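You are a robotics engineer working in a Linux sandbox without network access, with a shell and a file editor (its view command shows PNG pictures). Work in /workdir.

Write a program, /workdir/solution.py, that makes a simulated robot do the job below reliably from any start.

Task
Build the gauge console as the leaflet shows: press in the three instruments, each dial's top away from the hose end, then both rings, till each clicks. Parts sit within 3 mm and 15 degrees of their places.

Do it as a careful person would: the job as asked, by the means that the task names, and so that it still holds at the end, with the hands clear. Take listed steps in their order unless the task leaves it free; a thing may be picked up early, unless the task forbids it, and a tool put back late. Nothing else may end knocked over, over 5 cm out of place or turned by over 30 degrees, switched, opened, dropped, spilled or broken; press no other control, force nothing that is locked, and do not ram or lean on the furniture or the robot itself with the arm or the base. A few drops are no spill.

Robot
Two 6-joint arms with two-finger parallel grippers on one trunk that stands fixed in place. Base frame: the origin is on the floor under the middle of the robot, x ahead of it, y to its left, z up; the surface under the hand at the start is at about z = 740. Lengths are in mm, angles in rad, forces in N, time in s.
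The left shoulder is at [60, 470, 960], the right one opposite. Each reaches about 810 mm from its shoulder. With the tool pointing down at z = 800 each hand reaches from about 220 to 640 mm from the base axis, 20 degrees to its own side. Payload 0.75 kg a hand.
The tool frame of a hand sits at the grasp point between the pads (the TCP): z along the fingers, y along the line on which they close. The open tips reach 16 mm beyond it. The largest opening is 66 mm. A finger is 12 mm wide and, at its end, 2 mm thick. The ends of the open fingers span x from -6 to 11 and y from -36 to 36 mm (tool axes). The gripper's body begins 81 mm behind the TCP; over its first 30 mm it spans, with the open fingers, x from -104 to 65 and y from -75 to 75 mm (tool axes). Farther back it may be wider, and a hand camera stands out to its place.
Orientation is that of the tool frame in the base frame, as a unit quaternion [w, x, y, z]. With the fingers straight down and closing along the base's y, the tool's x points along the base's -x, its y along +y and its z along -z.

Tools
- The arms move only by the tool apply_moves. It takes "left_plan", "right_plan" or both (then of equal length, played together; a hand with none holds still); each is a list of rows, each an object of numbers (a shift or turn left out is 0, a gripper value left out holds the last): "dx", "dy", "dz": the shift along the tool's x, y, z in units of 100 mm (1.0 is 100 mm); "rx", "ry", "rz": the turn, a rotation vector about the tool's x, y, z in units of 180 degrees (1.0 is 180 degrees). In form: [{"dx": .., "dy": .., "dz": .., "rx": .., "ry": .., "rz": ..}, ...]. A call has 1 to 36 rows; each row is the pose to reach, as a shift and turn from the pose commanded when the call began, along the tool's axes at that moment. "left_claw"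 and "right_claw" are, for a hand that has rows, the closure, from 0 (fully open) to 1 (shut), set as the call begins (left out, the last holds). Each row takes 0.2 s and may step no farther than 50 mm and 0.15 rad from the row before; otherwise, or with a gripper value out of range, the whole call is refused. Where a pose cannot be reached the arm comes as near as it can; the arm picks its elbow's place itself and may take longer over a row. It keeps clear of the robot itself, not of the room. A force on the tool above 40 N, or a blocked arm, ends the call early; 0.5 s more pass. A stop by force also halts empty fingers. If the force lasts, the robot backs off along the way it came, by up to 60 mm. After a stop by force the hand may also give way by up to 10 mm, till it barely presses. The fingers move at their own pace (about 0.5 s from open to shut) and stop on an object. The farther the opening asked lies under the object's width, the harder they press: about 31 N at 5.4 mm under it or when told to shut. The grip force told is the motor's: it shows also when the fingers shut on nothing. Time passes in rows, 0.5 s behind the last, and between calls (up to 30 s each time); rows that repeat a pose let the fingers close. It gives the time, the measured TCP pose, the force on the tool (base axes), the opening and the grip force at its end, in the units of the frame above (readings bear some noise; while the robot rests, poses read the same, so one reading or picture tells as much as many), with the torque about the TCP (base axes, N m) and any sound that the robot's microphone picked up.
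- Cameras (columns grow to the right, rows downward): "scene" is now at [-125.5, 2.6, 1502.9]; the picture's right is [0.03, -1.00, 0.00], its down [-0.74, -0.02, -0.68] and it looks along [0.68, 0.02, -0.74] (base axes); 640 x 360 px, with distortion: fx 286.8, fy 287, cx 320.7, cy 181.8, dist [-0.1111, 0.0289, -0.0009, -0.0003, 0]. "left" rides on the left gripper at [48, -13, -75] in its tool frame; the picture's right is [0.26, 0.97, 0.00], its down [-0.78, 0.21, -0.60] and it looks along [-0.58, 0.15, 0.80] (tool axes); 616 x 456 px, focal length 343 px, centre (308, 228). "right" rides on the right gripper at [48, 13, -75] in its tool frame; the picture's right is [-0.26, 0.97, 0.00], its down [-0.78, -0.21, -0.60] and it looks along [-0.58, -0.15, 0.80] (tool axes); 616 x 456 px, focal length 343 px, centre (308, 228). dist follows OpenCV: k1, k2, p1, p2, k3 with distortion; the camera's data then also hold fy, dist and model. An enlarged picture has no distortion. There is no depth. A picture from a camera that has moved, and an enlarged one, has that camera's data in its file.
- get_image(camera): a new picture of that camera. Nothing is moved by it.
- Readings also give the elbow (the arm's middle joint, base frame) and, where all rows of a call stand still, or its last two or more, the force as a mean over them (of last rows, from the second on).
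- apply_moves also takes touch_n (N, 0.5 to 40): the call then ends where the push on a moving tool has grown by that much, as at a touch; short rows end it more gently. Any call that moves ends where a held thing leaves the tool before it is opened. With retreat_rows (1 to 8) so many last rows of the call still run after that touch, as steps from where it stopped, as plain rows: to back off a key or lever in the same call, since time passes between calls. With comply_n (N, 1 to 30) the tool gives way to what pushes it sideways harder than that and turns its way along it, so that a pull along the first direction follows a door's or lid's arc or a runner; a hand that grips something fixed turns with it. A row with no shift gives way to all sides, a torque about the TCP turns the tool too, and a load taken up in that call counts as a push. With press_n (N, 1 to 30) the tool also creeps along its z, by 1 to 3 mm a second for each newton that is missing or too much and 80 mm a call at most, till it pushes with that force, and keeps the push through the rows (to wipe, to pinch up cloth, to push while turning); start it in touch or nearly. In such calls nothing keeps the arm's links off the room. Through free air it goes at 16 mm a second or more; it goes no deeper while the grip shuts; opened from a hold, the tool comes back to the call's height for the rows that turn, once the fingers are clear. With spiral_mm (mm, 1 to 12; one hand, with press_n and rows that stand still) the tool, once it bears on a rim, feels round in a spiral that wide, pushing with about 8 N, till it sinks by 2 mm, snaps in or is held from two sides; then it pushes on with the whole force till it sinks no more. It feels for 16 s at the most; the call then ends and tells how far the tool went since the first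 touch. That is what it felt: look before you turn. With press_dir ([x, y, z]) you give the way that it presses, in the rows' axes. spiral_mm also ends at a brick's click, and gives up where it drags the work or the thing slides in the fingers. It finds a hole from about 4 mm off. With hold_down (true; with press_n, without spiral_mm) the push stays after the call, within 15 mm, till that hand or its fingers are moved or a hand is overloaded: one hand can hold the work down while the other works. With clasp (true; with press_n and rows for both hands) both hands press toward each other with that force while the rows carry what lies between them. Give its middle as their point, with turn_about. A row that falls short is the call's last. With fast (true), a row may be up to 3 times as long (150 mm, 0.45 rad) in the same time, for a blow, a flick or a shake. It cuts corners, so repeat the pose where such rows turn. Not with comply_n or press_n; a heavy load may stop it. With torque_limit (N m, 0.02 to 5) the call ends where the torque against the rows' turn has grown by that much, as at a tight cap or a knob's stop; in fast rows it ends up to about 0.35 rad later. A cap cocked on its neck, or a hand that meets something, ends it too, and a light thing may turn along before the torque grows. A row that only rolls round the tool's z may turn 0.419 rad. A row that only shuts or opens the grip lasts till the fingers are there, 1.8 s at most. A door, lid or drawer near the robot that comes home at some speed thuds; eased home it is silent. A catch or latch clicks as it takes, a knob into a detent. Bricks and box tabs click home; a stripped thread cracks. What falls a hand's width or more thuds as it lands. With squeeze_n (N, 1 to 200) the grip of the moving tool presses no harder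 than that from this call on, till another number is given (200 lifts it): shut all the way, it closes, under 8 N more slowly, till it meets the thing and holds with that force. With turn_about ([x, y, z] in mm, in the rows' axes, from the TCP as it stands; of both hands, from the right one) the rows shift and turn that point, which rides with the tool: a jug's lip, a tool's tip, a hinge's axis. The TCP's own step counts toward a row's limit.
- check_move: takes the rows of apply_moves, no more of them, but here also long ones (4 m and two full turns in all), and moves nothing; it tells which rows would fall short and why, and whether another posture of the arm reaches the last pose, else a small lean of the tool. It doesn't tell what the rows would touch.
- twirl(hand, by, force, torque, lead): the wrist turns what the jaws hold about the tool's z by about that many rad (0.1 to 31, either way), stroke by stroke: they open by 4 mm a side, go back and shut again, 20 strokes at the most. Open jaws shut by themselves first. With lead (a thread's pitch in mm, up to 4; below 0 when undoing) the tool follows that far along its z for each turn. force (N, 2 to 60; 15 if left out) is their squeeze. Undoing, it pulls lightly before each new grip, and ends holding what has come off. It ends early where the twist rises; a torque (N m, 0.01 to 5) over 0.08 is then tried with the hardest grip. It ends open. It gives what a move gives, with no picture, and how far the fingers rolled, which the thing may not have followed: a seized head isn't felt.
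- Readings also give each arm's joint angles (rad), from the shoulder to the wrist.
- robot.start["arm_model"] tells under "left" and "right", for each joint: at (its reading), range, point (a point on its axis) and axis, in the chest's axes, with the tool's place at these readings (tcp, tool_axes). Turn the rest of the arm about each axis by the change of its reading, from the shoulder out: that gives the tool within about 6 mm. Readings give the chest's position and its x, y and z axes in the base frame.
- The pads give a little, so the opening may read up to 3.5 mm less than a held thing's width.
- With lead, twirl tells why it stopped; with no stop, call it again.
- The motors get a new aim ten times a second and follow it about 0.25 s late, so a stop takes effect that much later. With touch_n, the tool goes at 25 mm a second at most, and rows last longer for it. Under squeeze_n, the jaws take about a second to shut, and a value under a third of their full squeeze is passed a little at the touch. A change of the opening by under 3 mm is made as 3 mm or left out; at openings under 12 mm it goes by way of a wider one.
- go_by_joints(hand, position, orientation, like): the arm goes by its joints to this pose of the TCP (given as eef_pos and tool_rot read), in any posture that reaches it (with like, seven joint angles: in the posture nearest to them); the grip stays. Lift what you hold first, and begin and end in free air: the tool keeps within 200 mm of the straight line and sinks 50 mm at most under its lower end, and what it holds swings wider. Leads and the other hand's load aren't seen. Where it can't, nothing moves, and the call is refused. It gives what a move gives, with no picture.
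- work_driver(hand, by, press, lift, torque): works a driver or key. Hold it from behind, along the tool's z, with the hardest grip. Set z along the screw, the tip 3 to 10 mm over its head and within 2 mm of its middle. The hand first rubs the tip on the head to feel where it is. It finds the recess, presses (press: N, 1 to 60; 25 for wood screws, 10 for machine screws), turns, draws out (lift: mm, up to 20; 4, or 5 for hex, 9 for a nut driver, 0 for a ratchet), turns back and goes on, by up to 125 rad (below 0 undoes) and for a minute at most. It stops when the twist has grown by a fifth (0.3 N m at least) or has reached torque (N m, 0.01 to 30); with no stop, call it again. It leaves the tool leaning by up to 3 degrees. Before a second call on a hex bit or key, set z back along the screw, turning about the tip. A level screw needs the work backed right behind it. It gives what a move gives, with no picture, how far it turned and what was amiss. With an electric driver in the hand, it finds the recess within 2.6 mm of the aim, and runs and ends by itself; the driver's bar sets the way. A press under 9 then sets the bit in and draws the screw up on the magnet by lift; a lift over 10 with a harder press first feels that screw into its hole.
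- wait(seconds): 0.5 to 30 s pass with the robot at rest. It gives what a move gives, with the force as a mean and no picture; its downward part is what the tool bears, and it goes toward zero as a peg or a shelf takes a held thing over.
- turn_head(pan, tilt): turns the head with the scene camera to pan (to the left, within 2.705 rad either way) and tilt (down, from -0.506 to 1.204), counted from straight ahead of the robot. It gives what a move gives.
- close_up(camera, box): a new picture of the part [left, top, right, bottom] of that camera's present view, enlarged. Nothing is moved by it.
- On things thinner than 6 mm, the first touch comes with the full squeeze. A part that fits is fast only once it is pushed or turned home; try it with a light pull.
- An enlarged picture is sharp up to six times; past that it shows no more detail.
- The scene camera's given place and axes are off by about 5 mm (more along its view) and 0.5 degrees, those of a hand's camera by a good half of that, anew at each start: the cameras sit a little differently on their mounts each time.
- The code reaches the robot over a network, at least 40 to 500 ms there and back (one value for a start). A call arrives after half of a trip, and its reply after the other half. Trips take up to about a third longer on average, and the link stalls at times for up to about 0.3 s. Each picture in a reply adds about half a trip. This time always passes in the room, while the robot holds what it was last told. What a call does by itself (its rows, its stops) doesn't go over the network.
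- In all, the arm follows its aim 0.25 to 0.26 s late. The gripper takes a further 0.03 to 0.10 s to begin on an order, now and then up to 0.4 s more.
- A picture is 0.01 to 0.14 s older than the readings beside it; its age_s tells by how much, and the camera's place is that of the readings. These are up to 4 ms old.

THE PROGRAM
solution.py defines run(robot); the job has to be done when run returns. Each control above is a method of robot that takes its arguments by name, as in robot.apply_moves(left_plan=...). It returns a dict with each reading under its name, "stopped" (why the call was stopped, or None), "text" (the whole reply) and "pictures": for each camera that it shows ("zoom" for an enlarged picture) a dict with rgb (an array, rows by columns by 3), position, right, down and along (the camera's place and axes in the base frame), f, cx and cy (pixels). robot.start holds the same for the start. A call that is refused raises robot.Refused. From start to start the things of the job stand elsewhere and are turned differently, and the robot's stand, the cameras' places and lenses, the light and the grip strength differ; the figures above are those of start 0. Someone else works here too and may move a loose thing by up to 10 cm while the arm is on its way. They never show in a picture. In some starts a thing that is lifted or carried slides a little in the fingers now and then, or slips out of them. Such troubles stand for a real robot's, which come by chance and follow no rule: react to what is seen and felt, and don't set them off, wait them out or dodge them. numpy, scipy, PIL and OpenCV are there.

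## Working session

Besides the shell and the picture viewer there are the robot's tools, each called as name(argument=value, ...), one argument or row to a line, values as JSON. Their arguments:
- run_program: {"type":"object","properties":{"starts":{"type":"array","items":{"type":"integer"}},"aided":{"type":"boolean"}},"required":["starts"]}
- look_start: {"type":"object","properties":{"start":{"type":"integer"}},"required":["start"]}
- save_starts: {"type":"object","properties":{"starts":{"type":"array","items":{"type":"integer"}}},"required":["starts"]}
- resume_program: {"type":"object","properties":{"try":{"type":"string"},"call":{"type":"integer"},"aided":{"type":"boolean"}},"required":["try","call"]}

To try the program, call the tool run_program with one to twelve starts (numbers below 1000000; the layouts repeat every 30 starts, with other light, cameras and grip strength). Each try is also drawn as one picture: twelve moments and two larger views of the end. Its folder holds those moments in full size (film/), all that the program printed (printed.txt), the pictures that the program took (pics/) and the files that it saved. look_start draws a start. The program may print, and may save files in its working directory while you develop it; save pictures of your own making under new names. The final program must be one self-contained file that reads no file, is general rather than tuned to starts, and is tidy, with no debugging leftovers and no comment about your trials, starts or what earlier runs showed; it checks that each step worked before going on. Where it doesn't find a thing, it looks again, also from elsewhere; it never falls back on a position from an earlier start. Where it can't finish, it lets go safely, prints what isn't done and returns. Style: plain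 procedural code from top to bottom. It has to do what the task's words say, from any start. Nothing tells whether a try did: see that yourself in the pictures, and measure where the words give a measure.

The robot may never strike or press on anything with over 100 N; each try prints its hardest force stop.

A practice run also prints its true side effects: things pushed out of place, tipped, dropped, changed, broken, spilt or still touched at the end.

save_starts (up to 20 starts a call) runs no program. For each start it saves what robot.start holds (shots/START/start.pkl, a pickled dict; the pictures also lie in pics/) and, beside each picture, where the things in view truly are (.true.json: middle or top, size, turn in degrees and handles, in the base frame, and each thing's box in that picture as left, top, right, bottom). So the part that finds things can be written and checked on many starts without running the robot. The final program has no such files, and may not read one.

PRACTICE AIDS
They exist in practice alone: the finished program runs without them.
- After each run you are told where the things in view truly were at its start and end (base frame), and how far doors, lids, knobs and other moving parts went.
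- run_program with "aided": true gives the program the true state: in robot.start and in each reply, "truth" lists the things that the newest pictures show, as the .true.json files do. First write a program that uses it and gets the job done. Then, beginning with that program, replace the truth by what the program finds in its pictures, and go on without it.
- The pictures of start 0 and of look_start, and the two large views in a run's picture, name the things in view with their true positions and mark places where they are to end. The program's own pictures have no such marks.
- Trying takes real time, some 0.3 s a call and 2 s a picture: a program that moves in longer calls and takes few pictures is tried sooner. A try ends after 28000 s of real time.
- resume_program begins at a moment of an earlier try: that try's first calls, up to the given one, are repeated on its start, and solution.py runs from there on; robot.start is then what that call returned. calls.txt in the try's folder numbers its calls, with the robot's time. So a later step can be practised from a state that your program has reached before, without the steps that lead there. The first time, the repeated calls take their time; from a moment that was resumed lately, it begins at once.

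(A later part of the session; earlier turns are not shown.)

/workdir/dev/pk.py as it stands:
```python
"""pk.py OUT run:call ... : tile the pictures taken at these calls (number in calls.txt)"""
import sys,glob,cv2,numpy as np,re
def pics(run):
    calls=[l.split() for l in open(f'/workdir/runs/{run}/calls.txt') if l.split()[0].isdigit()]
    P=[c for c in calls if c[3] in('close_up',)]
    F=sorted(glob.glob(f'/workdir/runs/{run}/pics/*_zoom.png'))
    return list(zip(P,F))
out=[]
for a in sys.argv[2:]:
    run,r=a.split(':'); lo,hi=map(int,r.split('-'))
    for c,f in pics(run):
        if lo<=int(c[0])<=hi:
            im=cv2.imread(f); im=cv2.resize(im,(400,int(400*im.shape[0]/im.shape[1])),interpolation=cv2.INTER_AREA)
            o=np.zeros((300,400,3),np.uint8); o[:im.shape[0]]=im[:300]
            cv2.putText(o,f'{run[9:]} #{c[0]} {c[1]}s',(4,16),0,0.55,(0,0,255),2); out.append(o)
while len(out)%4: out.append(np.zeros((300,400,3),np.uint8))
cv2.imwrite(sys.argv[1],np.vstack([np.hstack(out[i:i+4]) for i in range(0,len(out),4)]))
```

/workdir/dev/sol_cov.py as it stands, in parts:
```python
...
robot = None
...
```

View /workdir/runs/037_start798631/film.png

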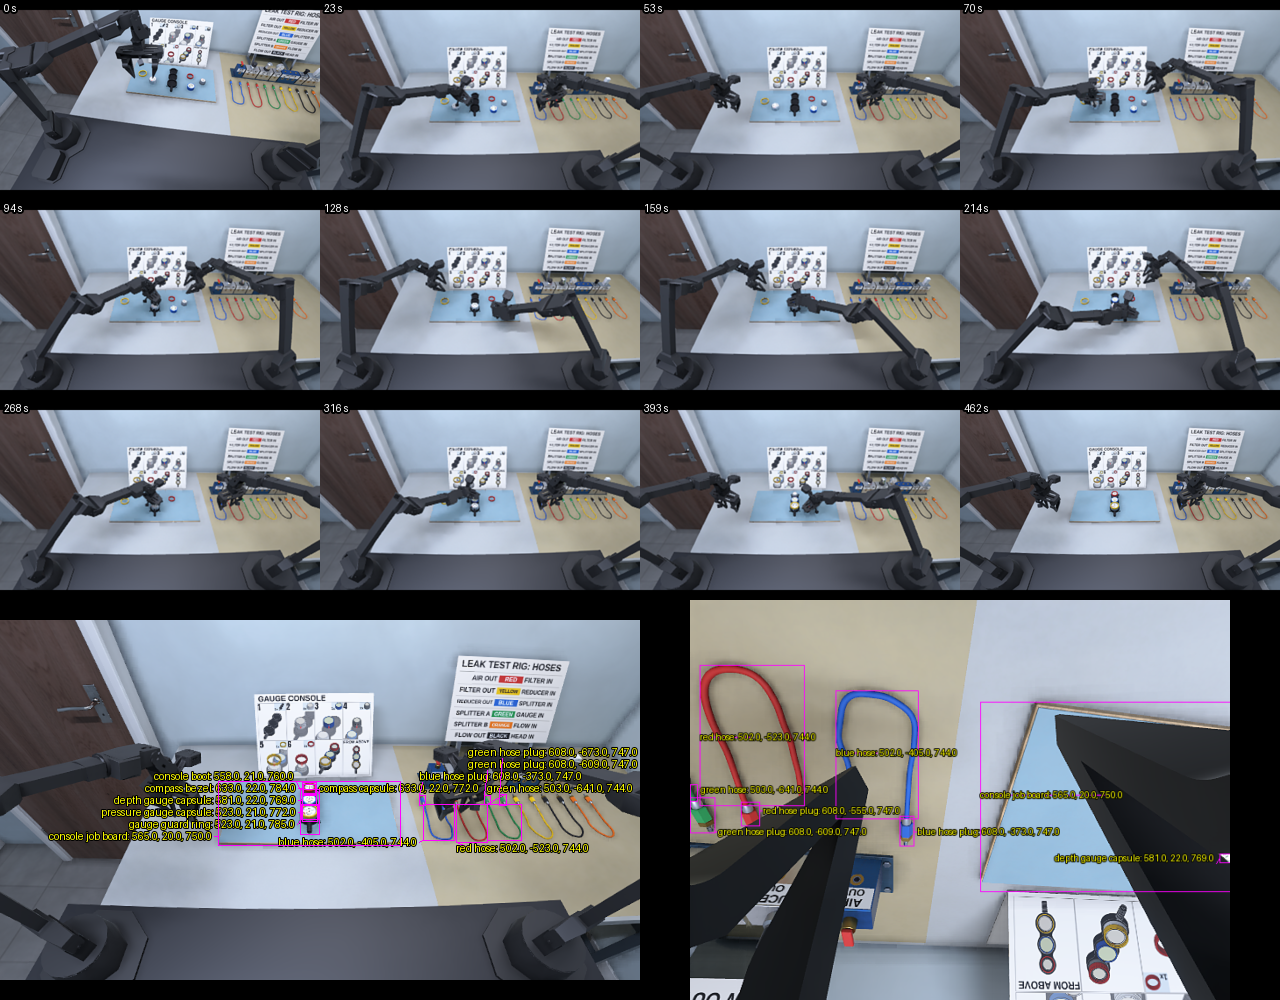

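```bash
cd /workdir; sed -n 146,212p runs/037_start798631/calls.txt | awk '{printf "%s %s %s; ",$1,$2,substr($4,1,1)}'; echo; python3 dev/pk.py /tmp/a.png 037_start798631:146-212
cat > dev/probe2.py <<'E'
def run(robot):
    s = robot.start
    print("HEARD", s.get("heard"), s.get("stopped"), s["time"])
    for h in ("left", "right"):
        print(h, s[h + "_contact_force"], s[h + "_gripper_width"], s[h + "_eef_pos"], s[h + "_joint angles"])
    print(s["arm_model"]["left"]["range"][:2] if "arm_model" in s else None)
    print(s["text"][:300])
E
cp dev/probe2.py solution.py; cat dev/dbg.py | head -120; cat dev/mk.sh
```

```text
146 217.9 a; 147 218.0 c; 148 220.9 a; 149 222.5 a; 150 226.9 a; 151 231.1 a; 152 233.1 a; 153 234.2 a; 154 235.5 a; 155 235.6 c; 156 237.5 a; 157 238.7 a; 158 240.1 a; 159 241.6 a; 160 243.0 a; 161 244.2 a; 162 245.4 a; 163 248.2 a; 164 250.0 a; 165 251.5 a; 166 253.7 a; 167 253.8 c; 168 256.2 g; 169 258.9 a; 170 258.9 c; 171 261.4 a; 172 263.8 a; 173 265.1 a; 174 266.5 a; 175 267.7 a; 176 269.1 a; 177 270.5 a; 178 271.6 a; 179 272.8 a; 180 274.0 a; 181 275.8 a; 182 277.4 a; 183 279.4 a; 184 281.6 a; 185 281.6 c; 186 284.1 a; 187 286.5 a; 188 288.1 a; 189 289.2 a; 190 290.6 a; 191 292.0 a; 192 293.4 a; 193 294.6 a; 194 295.9 a; 195 297.1 a; 196 299.7 a; 197 301.5 a; 198 303.2 a; 199 305.6 a; 200 305.7 c; 201 309.0 a; 202 311.0 a; 203 312.8 a; 204 314.3 a; 205 315.9 a; 206 317.5 a; 207 319.3 a; 208 321.3 g; 209 321.4 c; 210 321.7 c; 211 325.2 a; 212 325.2 c; 


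import pickle, time
np.set_printoptions(precision=2, suppress=True, linewidth=220)
LOG, DRAWN, TRUTH = [], [], {}
NAMES = {"pressure gauge capsule": "pressure gauge", "depth gauge capsule": "depth gauge", "compass capsule": "compass", "gauge guard ring": "guard ring", "compass bezel": "compass bezel"}
_call = call
def call(method, **a):
    r = _call(method, **a)
    if "heard" not in r: now.pop("heard", None)
    for t in r.get("truth", []) or []:
        if t["name"] in NAMES: TRUTH[NAMES[t["name"]]] = t
    LOG.append((method, a, {k: v for k, v in r.items() if k not in ("pictures",)}))
    extra = [l for l in r["text"].split("\n") if l.split(":")[0] not in r and "joints allow" not in l and method not in ("close_up", "get_image")]
    new = {k: v for k, v in r.items() if k not in machine.start and "joints allow" not in k and "mean force" not in k and "cx and" not in k and k not in ("taken", "truth")}
    if extra or r.get("stopped") or new: dbg("   !", method, r.get("stopped"), extra, new)
    return r
OUT = []
def dbg(*a):
    OUT.append("%6.1f " % now.get("time", 0) + " ".join(("%.2f" % x if isinstance(x, (float, np.floating)) else str(x)) for x in a))
KEEP = []
def dbg_keep(*a): KEEP[:] = a
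def dbg_flush(): dbg(*KEEP); KEEP[:] = []
def deg(d): return np.r_[d[:3], np.degrees(d[3:])]
def tr(name):
    t = TRUTH.get(name); return t and "T%s %d %s" % (np.array(t["centre"]).astype(int), t.get("yaw", 0), t.get("tilt"))
def dbg_draw(view, name, T, label):
    DRAWN.append(dict(rgb=view["rgb"].astype(np.uint8), pose=view["pose"], f=view["f"], centre=view["centre"], name=name, T=T, label=label, time=now.get("time"), truth=dict(TRUTH), fitted=list(fitted),
                      uv=edges_in(view, name, T)[1] if name is not None else np.zeros((0, 2)), now={k: v for k, v in now.items() if k not in ("pictures", "truth", "text")}))
def dbg_see(camera, name, T): dbg_draw(look(camera, carry(T, UP * 20), 50), name, T, "top")
_run = run
def run(r):
    for t in r.start.get("truth", []) or []:
        if t["name"] in NAMES: TRUTH[NAMES[t["name"]]] = t
    t0 = time.process_time()
    try:
        _run(r)
    finally:
        dbg("cpu", time.process_time() - t0)
        open("dbg.txt", "w").write("\n".join(OUT) + "\n")
        pickle.dump(dict(log=LOG, drawn=DRAWN, arm=arm, world=world), open("log.pkl", "wb"))
def dbg_fit(spread, *a):
    if spread[3] < 0.1: dbg_draw(*a)
cd /workdir/dev; cat vis.py arms.py job.py "$@" dbg.py > ../solution.py; cp ../solution.py sol.py; python3 -c "import sol"
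```

View /tmp/a.png

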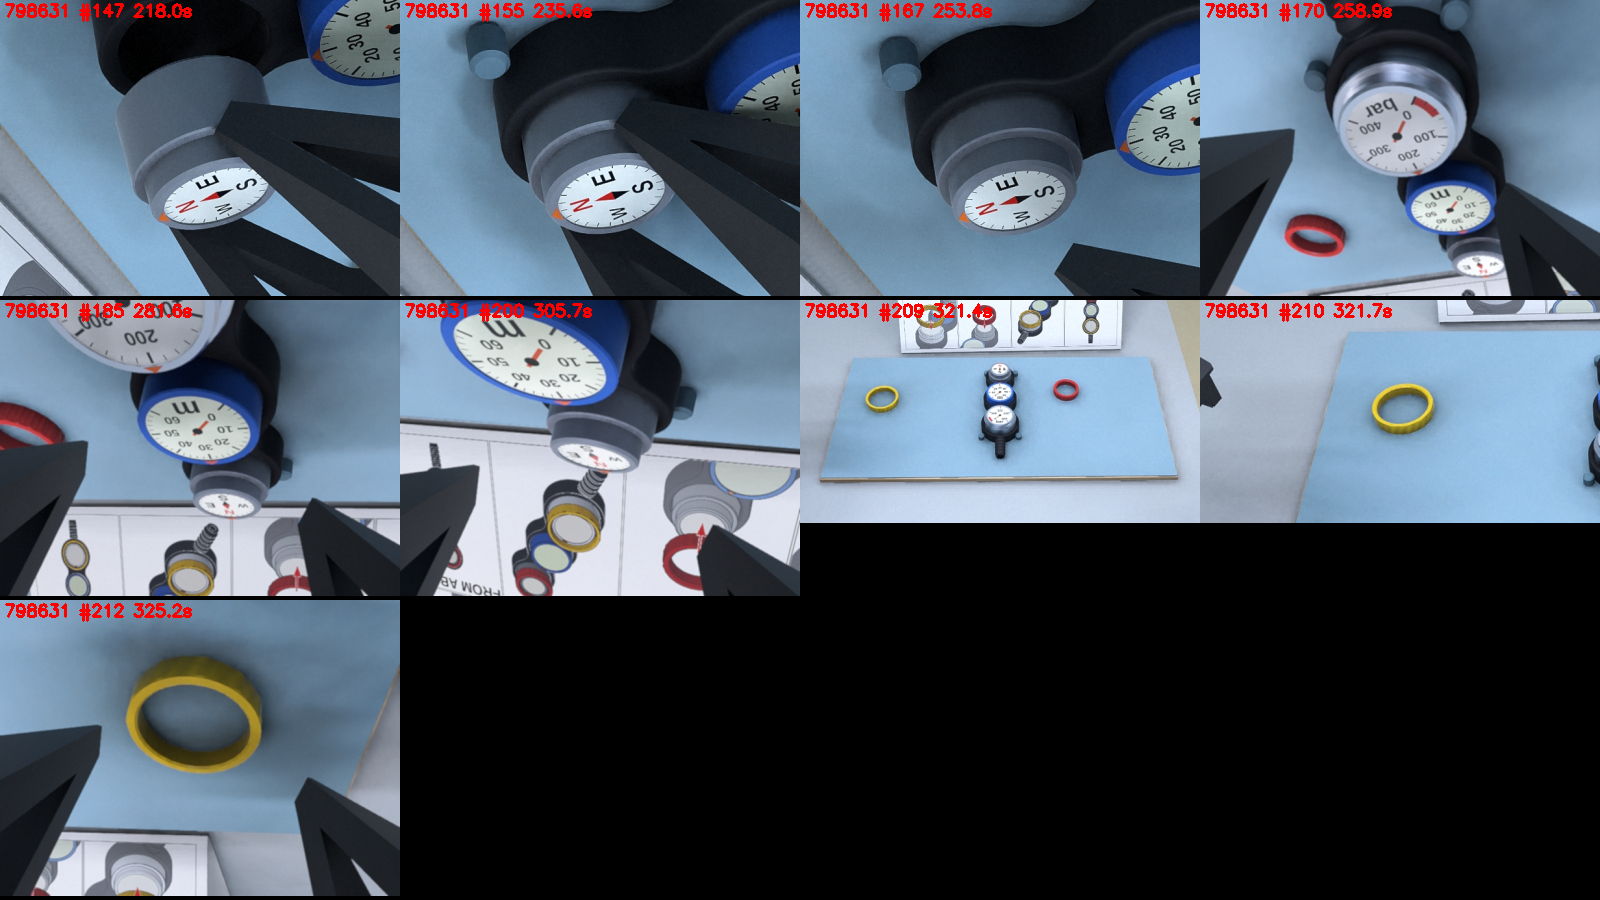

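resume_program(
  try="037_start798631",
  call=162,
)

```text
start 798631: the program ran to its end; ended at 245 s after 0 calls; force stops 0; side effects: gc compass is still touched; gc depth is still touched; picture: runs/038_start798631/film.png
truly, at the start (base frame, mm): pressure gauge capsule middle [530.0, 145.0, 765.0], turned -40.0 degrees; depth gauge capsule middle [510.0, -100.0, 763.0], turned -155.0 degrees; compass capsule middle [565.0, -175.0, 765.0], turned -60.0 degrees; gauge guard ring middle [590.0, 225.0, 756.0], turned 90.0 degrees; compass bezel middle [610.0, -95.0, 756.0], turned 90.0 degrees; yellow hose middle [502.0, -759.0, 744.0]; green hose middle [503.0, -641.0, 744.0]; black hose middle [503.0, -877.0, 744.0]; red hose middle [502.0, -523.0, 744.0]; yellow hose plug middle [608.0, -727.0, 747.0], turned -90.0 degrees; green hose plug middle [608.0, -673.0, 747.0], turned -90.0 degrees; yellow hose plug middle [608.0, -791.0, 747.0], turned -90.0 degrees; green hose plug middle [608.0, -609.0, 747.0], turned -90.0 degrees; black hose plug middle [608.0, -845.0, 747.0], turned -90.0 degrees; red hose plug middle [608.0, -555.0, 747.0], turned -90.0 degrees; orange hose middle [502.0, -995.0, 744.0]
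truly, at the end (base frame, mm): pressure gauge capsule middle [524.0, 20.0, 772.0], turned -91.0 degrees; depth gauge capsule middle [582.0, 22.0, 769.0], turned -88.0 degrees; compass capsule middle [634.0, 23.0, 772.0], turned -90.0 degrees; gauge guard ring middle [590.0, 225.0, 756.0], turned 90.0 degrees; compass bezel middle [610.0, -95.0, 756.0], turned 90.0 degrees; console boot middle [559.0, 21.0, 760.0], turned -89.0 degrees; console job board middle [565.0, 20.0, 750.0], turned -90.0 degrees; gauge console leaflet middle [823.0, 3.0, 873.0], turned -89.0 degrees; blue hose plug middle [608.0, -373.0, 747.0], turned -90.0 degrees; blue hose middle [502.0, -405.0, 744.0]; blue hose plug middle [608.0, -437.0, 747.0], turned -90.0 degrees; red hose plug middle [608.0, -491.0, 747.0], turned -90.0 degrees; red hose middle [502.0, -523.0, 744.0]; red hose plug middle [608.0, -555.0, 747.0], turned -90.0 degrees
HEARD snap None 245.4
left [6.5, -5.2, 32.0] 38.4 [613.1, 4.9, 779.9] [0.714, 1.131, 0.0, 0.878, -0.223, 0.255, 0.105]
right [1.0, 1.1, -0.4] 65.9 [611.0, -163.7, 934.9] [0.326, 0.93, 0.0, 0.637, 0.623, 1.353, -1.297]
[[-3.05433, 3.05433], [-1.81514, 1.22173]]
time: 245.4
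left_eef_pos: [613.1, 4.9, 779.9]
left_tool_rot: [0.416, 0.352, 0.832, -0.103]
left_contact_force: [6.5, -5.2, 32.0]
left_mean force: [5.11, -4.54, 30.39]
left_moment: [-0.26, 0.64, -0.12]
left_gripper_width: 38.4
left_finger_force: 32.8
left_joint angles: [0.714, 1.131, 0.0, 0.878, -0.2
```

resume_program(
  try="037_start798631",
  call=163,
)

```text
start 798631: the program ran to its end; ended at 248 s after 0 calls; force stops 0; side effects: gc compass is still touched; gc depth is still touched; picture: runs/039_start798631/film.png
truly, at the start (base frame, mm): pressure gauge capsule middle [530.0, 145.0, 765.0], turned -40.0 degrees; depth gauge capsule middle [510.0, -100.0, 763.0], turned -155.0 degrees; compass capsule middle [565.0, -175.0, 765.0], turned -60.0 degrees; gauge guard ring middle [590.0, 225.0, 756.0], turned 90.0 degrees; compass bezel middle [610.0, -95.0, 756.0], turned 90.0 degrees; yellow hose middle [502.0, -759.0, 744.0]; green hose middle [503.0, -641.0, 744.0]; black hose middle [503.0, -877.0, 744.0]; red hose middle [502.0, -523.0, 744.0]; yellow hose plug middle [608.0, -727.0, 747.0], turned -90.0 degrees; green hose plug middle [608.0, -673.0, 747.0], turned -90.0 degrees; yellow hose plug middle [608.0, -791.0, 747.0], turned -90.0 degrees; green hose plug middle [608.0, -609.0, 747.0], turned -90.0 degrees; black hose plug middle [608.0, -845.0, 747.0], turned -90.0 degrees; red hose plug middle [608.0, -555.0, 747.0], turned -90.0 degrees; orange hose middle [502.0, -995.0, 744.0]
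truly, at the end (base frame, mm): pressure gauge capsule middle [524.0, 21.0, 771.0], turned -91.0 degrees; depth gauge capsule middle [582.0, 22.0, 769.0], turned -89.0 degrees; compass capsule middle [634.0, 23.0, 771.0], turned -90.0 degrees; gauge guard ring middle [590.0, 225.0, 756.0], turned 90.0 degrees; compass bezel middle [610.0, -95.0, 756.0], turned 90.0 degrees; console boot middle [559.0, 21.0, 760.0], turned -89.0 degrees; console job board middle [565.0, 20.0, 750.0], turned -90.0 degrees; gauge console leaflet middle [823.0, 3.0, 873.0], turned -89.0 degrees; blue hose plug middle [608.0, -373.0, 747.0], turned -90.0 degrees; blue hose middle [502.0, -405.0, 744.0]; blue hose plug middle [608.0, -437.0, 747.0], turned -90.0 degrees; red hose plug middle [608.0, -491.0, 747.0], turned -90.0 degrees; red hose middle [502.0, -523.0, 744.0]; red hose plug middle [608.0, -555.0, 747.0], turned -90.0 degrees
HEARD None None 248.2
left [-6.7, 4.5, 15.1] 38.4 [613.0, 4.2, 779.1] [0.714, 1.134, 0.0, 0.873, -0.204, 0.258, 0.089]
right [0.6, 1.0, -0.5] 65.9 [610.9, -163.7, 934.6] [0.326, 0.93, 0.0, 0.639, 0.623, 1.353, -1.297]
[[-3.05433, 3.05433], [-1.81514, 1.22173]]
time: 248.2
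left_eef_pos: [613.0, 4.2, 779.1]
left_tool_rot: [0.414, 0.351, 0.833, -0.104]
left_contact_force: [-6.7, 4.5, 15.1]
left_mean force: [-7.33, 4.49, 14.67]
left_moment: [0.02, 0.49, 0.13]
left_gripper_width: 38.4
left_finger_force: 32.9
left_joint angles: [0.714, 1.134, 0.0, 0.873, -0.204
```

resume_program(
  try="036_start42223",
  call=157,
)

```text
start 42223: the program ran to its end; ended at 254 s after 0 calls; force stops 0; side effects: gc compass is still touched; picture: runs/040_start42223/film.png
truly, at the start (base frame, mm): pressure gauge capsule middle [530.0, 145.0, 765.0], turned -40.0 degrees; depth gauge capsule middle [510.0, -100.0, 763.0], turned -155.0 degrees; compass capsule middle [565.0, -175.0, 765.0], turned -60.0 degrees; gauge guard ring middle [590.0, 225.0, 756.0], turned 90.0 degrees; compass bezel middle [610.0, -95.0, 756.0], turned 90.0 degrees; console boot middle [560.0, 20.0, 760.0], turned -90.0 degrees; console job board middle [565.0, 20.0, 750.0], turned -90.0 degrees; blue hose middle [502.0, -405.0, 744.0]
truly, at the end (base frame, mm): pressure gauge capsule middle [524.0, 20.0, 771.0], turned -90.0 degrees; depth gauge capsule middle [582.0, 20.0, 769.0], turned -89.0 degrees; compass capsule middle [634.0, 21.0, 772.0], turned -91.0 degrees; gauge guard ring middle [590.0, 225.0, 756.0], turned 90.0 degrees; compass bezel middle [610.0, -95.0, 756.0], turned 90.0 degrees; console boot middle [559.0, 20.0, 760.0], turned -89.0 degrees; console job board middle [565.0, 20.0, 750.0], turned -90.0 degrees; gauge console leaflet middle [824.0, 37.0, 873.0], turned -89.0 degrees; blue hose plug middle [607.0, -373.0, 747.0], turned -90.0 degrees; blue hose middle [502.0, -405.0, 744.0]; blue hose plug middle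 [607.0, -437.0, 747.0], turned -90.0 degrees; red hose plug middle [607.0, -491.0, 747.0], turned -90.0 degrees; red hose middle [502.0, -523.0, 744.0]; red hose plug middle [607.0, -555.0, 747.0], turned -90.0 degrees
HEARD None None 254.1
left [-2.8, 1.9, 21.1] 38.4 [636.8, 28.0, 776.3] [0.653, 1.182, 0.0, 0.754, 0.003, 0.387, -0.063]
right [-1.4, -0.4, 0.9] 66.0 [600.2, -158.7, 925.6] [0.365, 0.843, 0.0, 0.808, 0.548, 1.234, -1.29]
[[-3.05433, 3.05433], [-1.81514, 1.22173]]
time: 254.1
left_eef_pos: [636.8, 28.0, 776.3]
left_tool_rot: [0.382, 0.32, 0.859, -0.117]
left_contact_force: [-2.8, 1.9, 21.1]
left_mean force: [-2.19, 1.96, 21.17]
left_moment: [-0.12, -0.18, -0.03]
left_gripper_width: 38.4
left_finger_force: 27.6
left_joint angles: [0.653, 1.182, 0.0, 0.754, 0.0
```

```bash
cd /workdir; cp dev/final_032.py solution.py; md5sum solution.py runs/037_start951234/solution.py runs/036_start20011/solution.py runs/032_start1201/solution.py; grep -nE "open\(|pickle|truth|dbg|imwrite|\.save\(" solution.py; grep -c "" solution.py; python3 -c "import solution; print('imports ok', callable(solution.run))"; rm -rf __pycache__; python3 dev/pk.py /tmp/a.png 037_start951234:196-236
```

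```text
c9fc842dd6bc7b71bd5b8070f87042eb  solution.py
c9fc842dd6bc7b71bd5b8070f87042eb  runs/037_start951234/solution.py
c9fc842dd6bc7b71bd5b8070f87042eb  runs/036_start20011/solution.py
c9fc842dd6bc7b71bd5b8070f87042eb  runs/032_start1201/solution.py
1312
imports ok True
```

View /tmp/b.png

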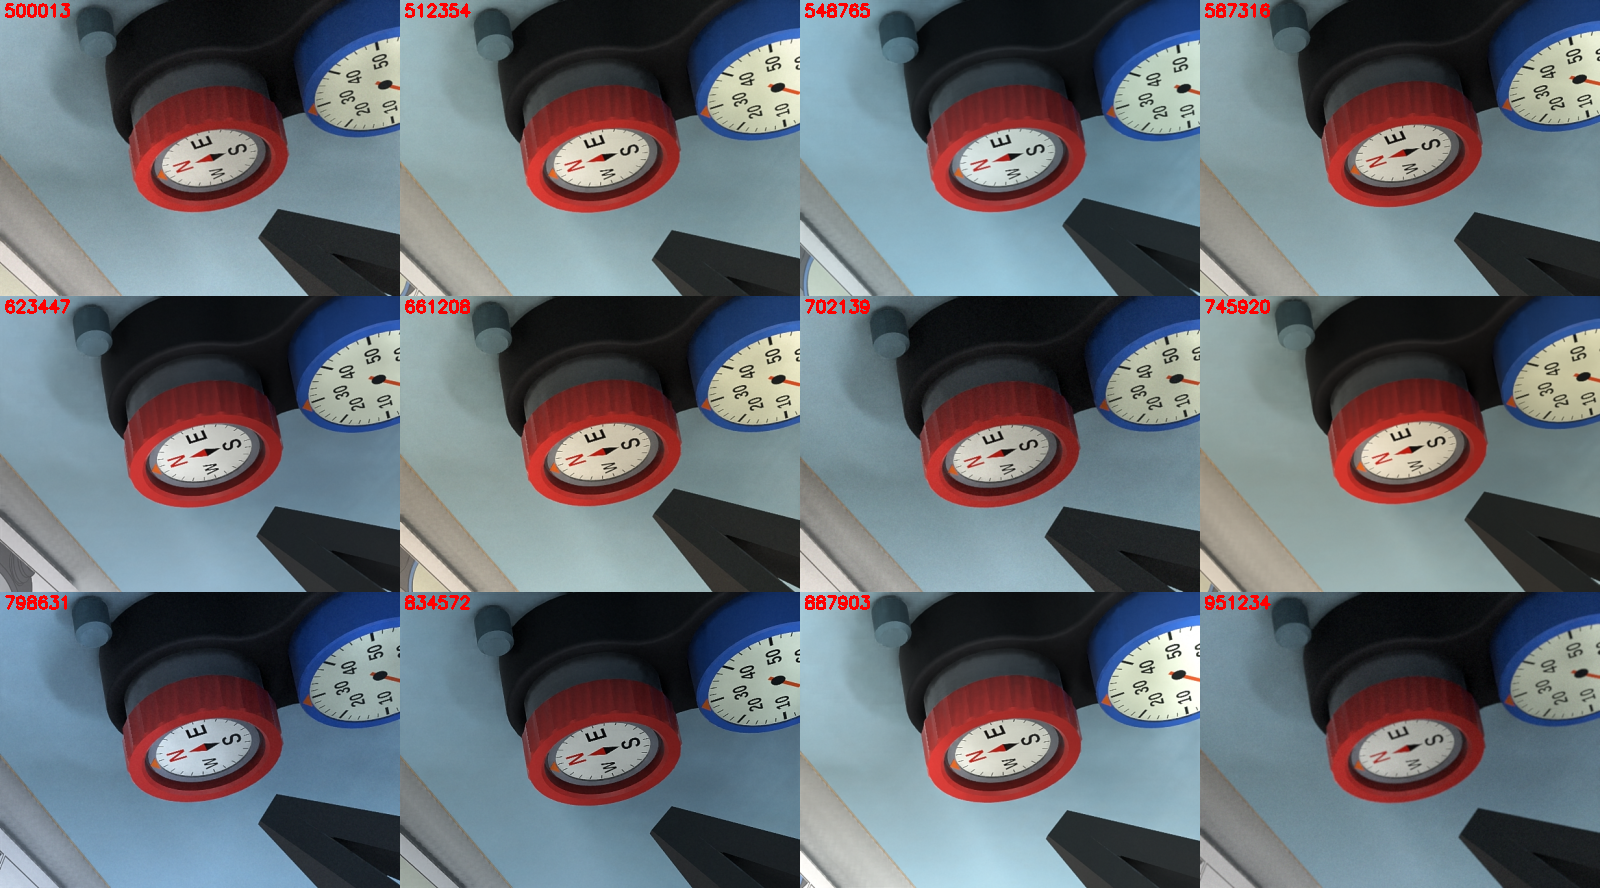

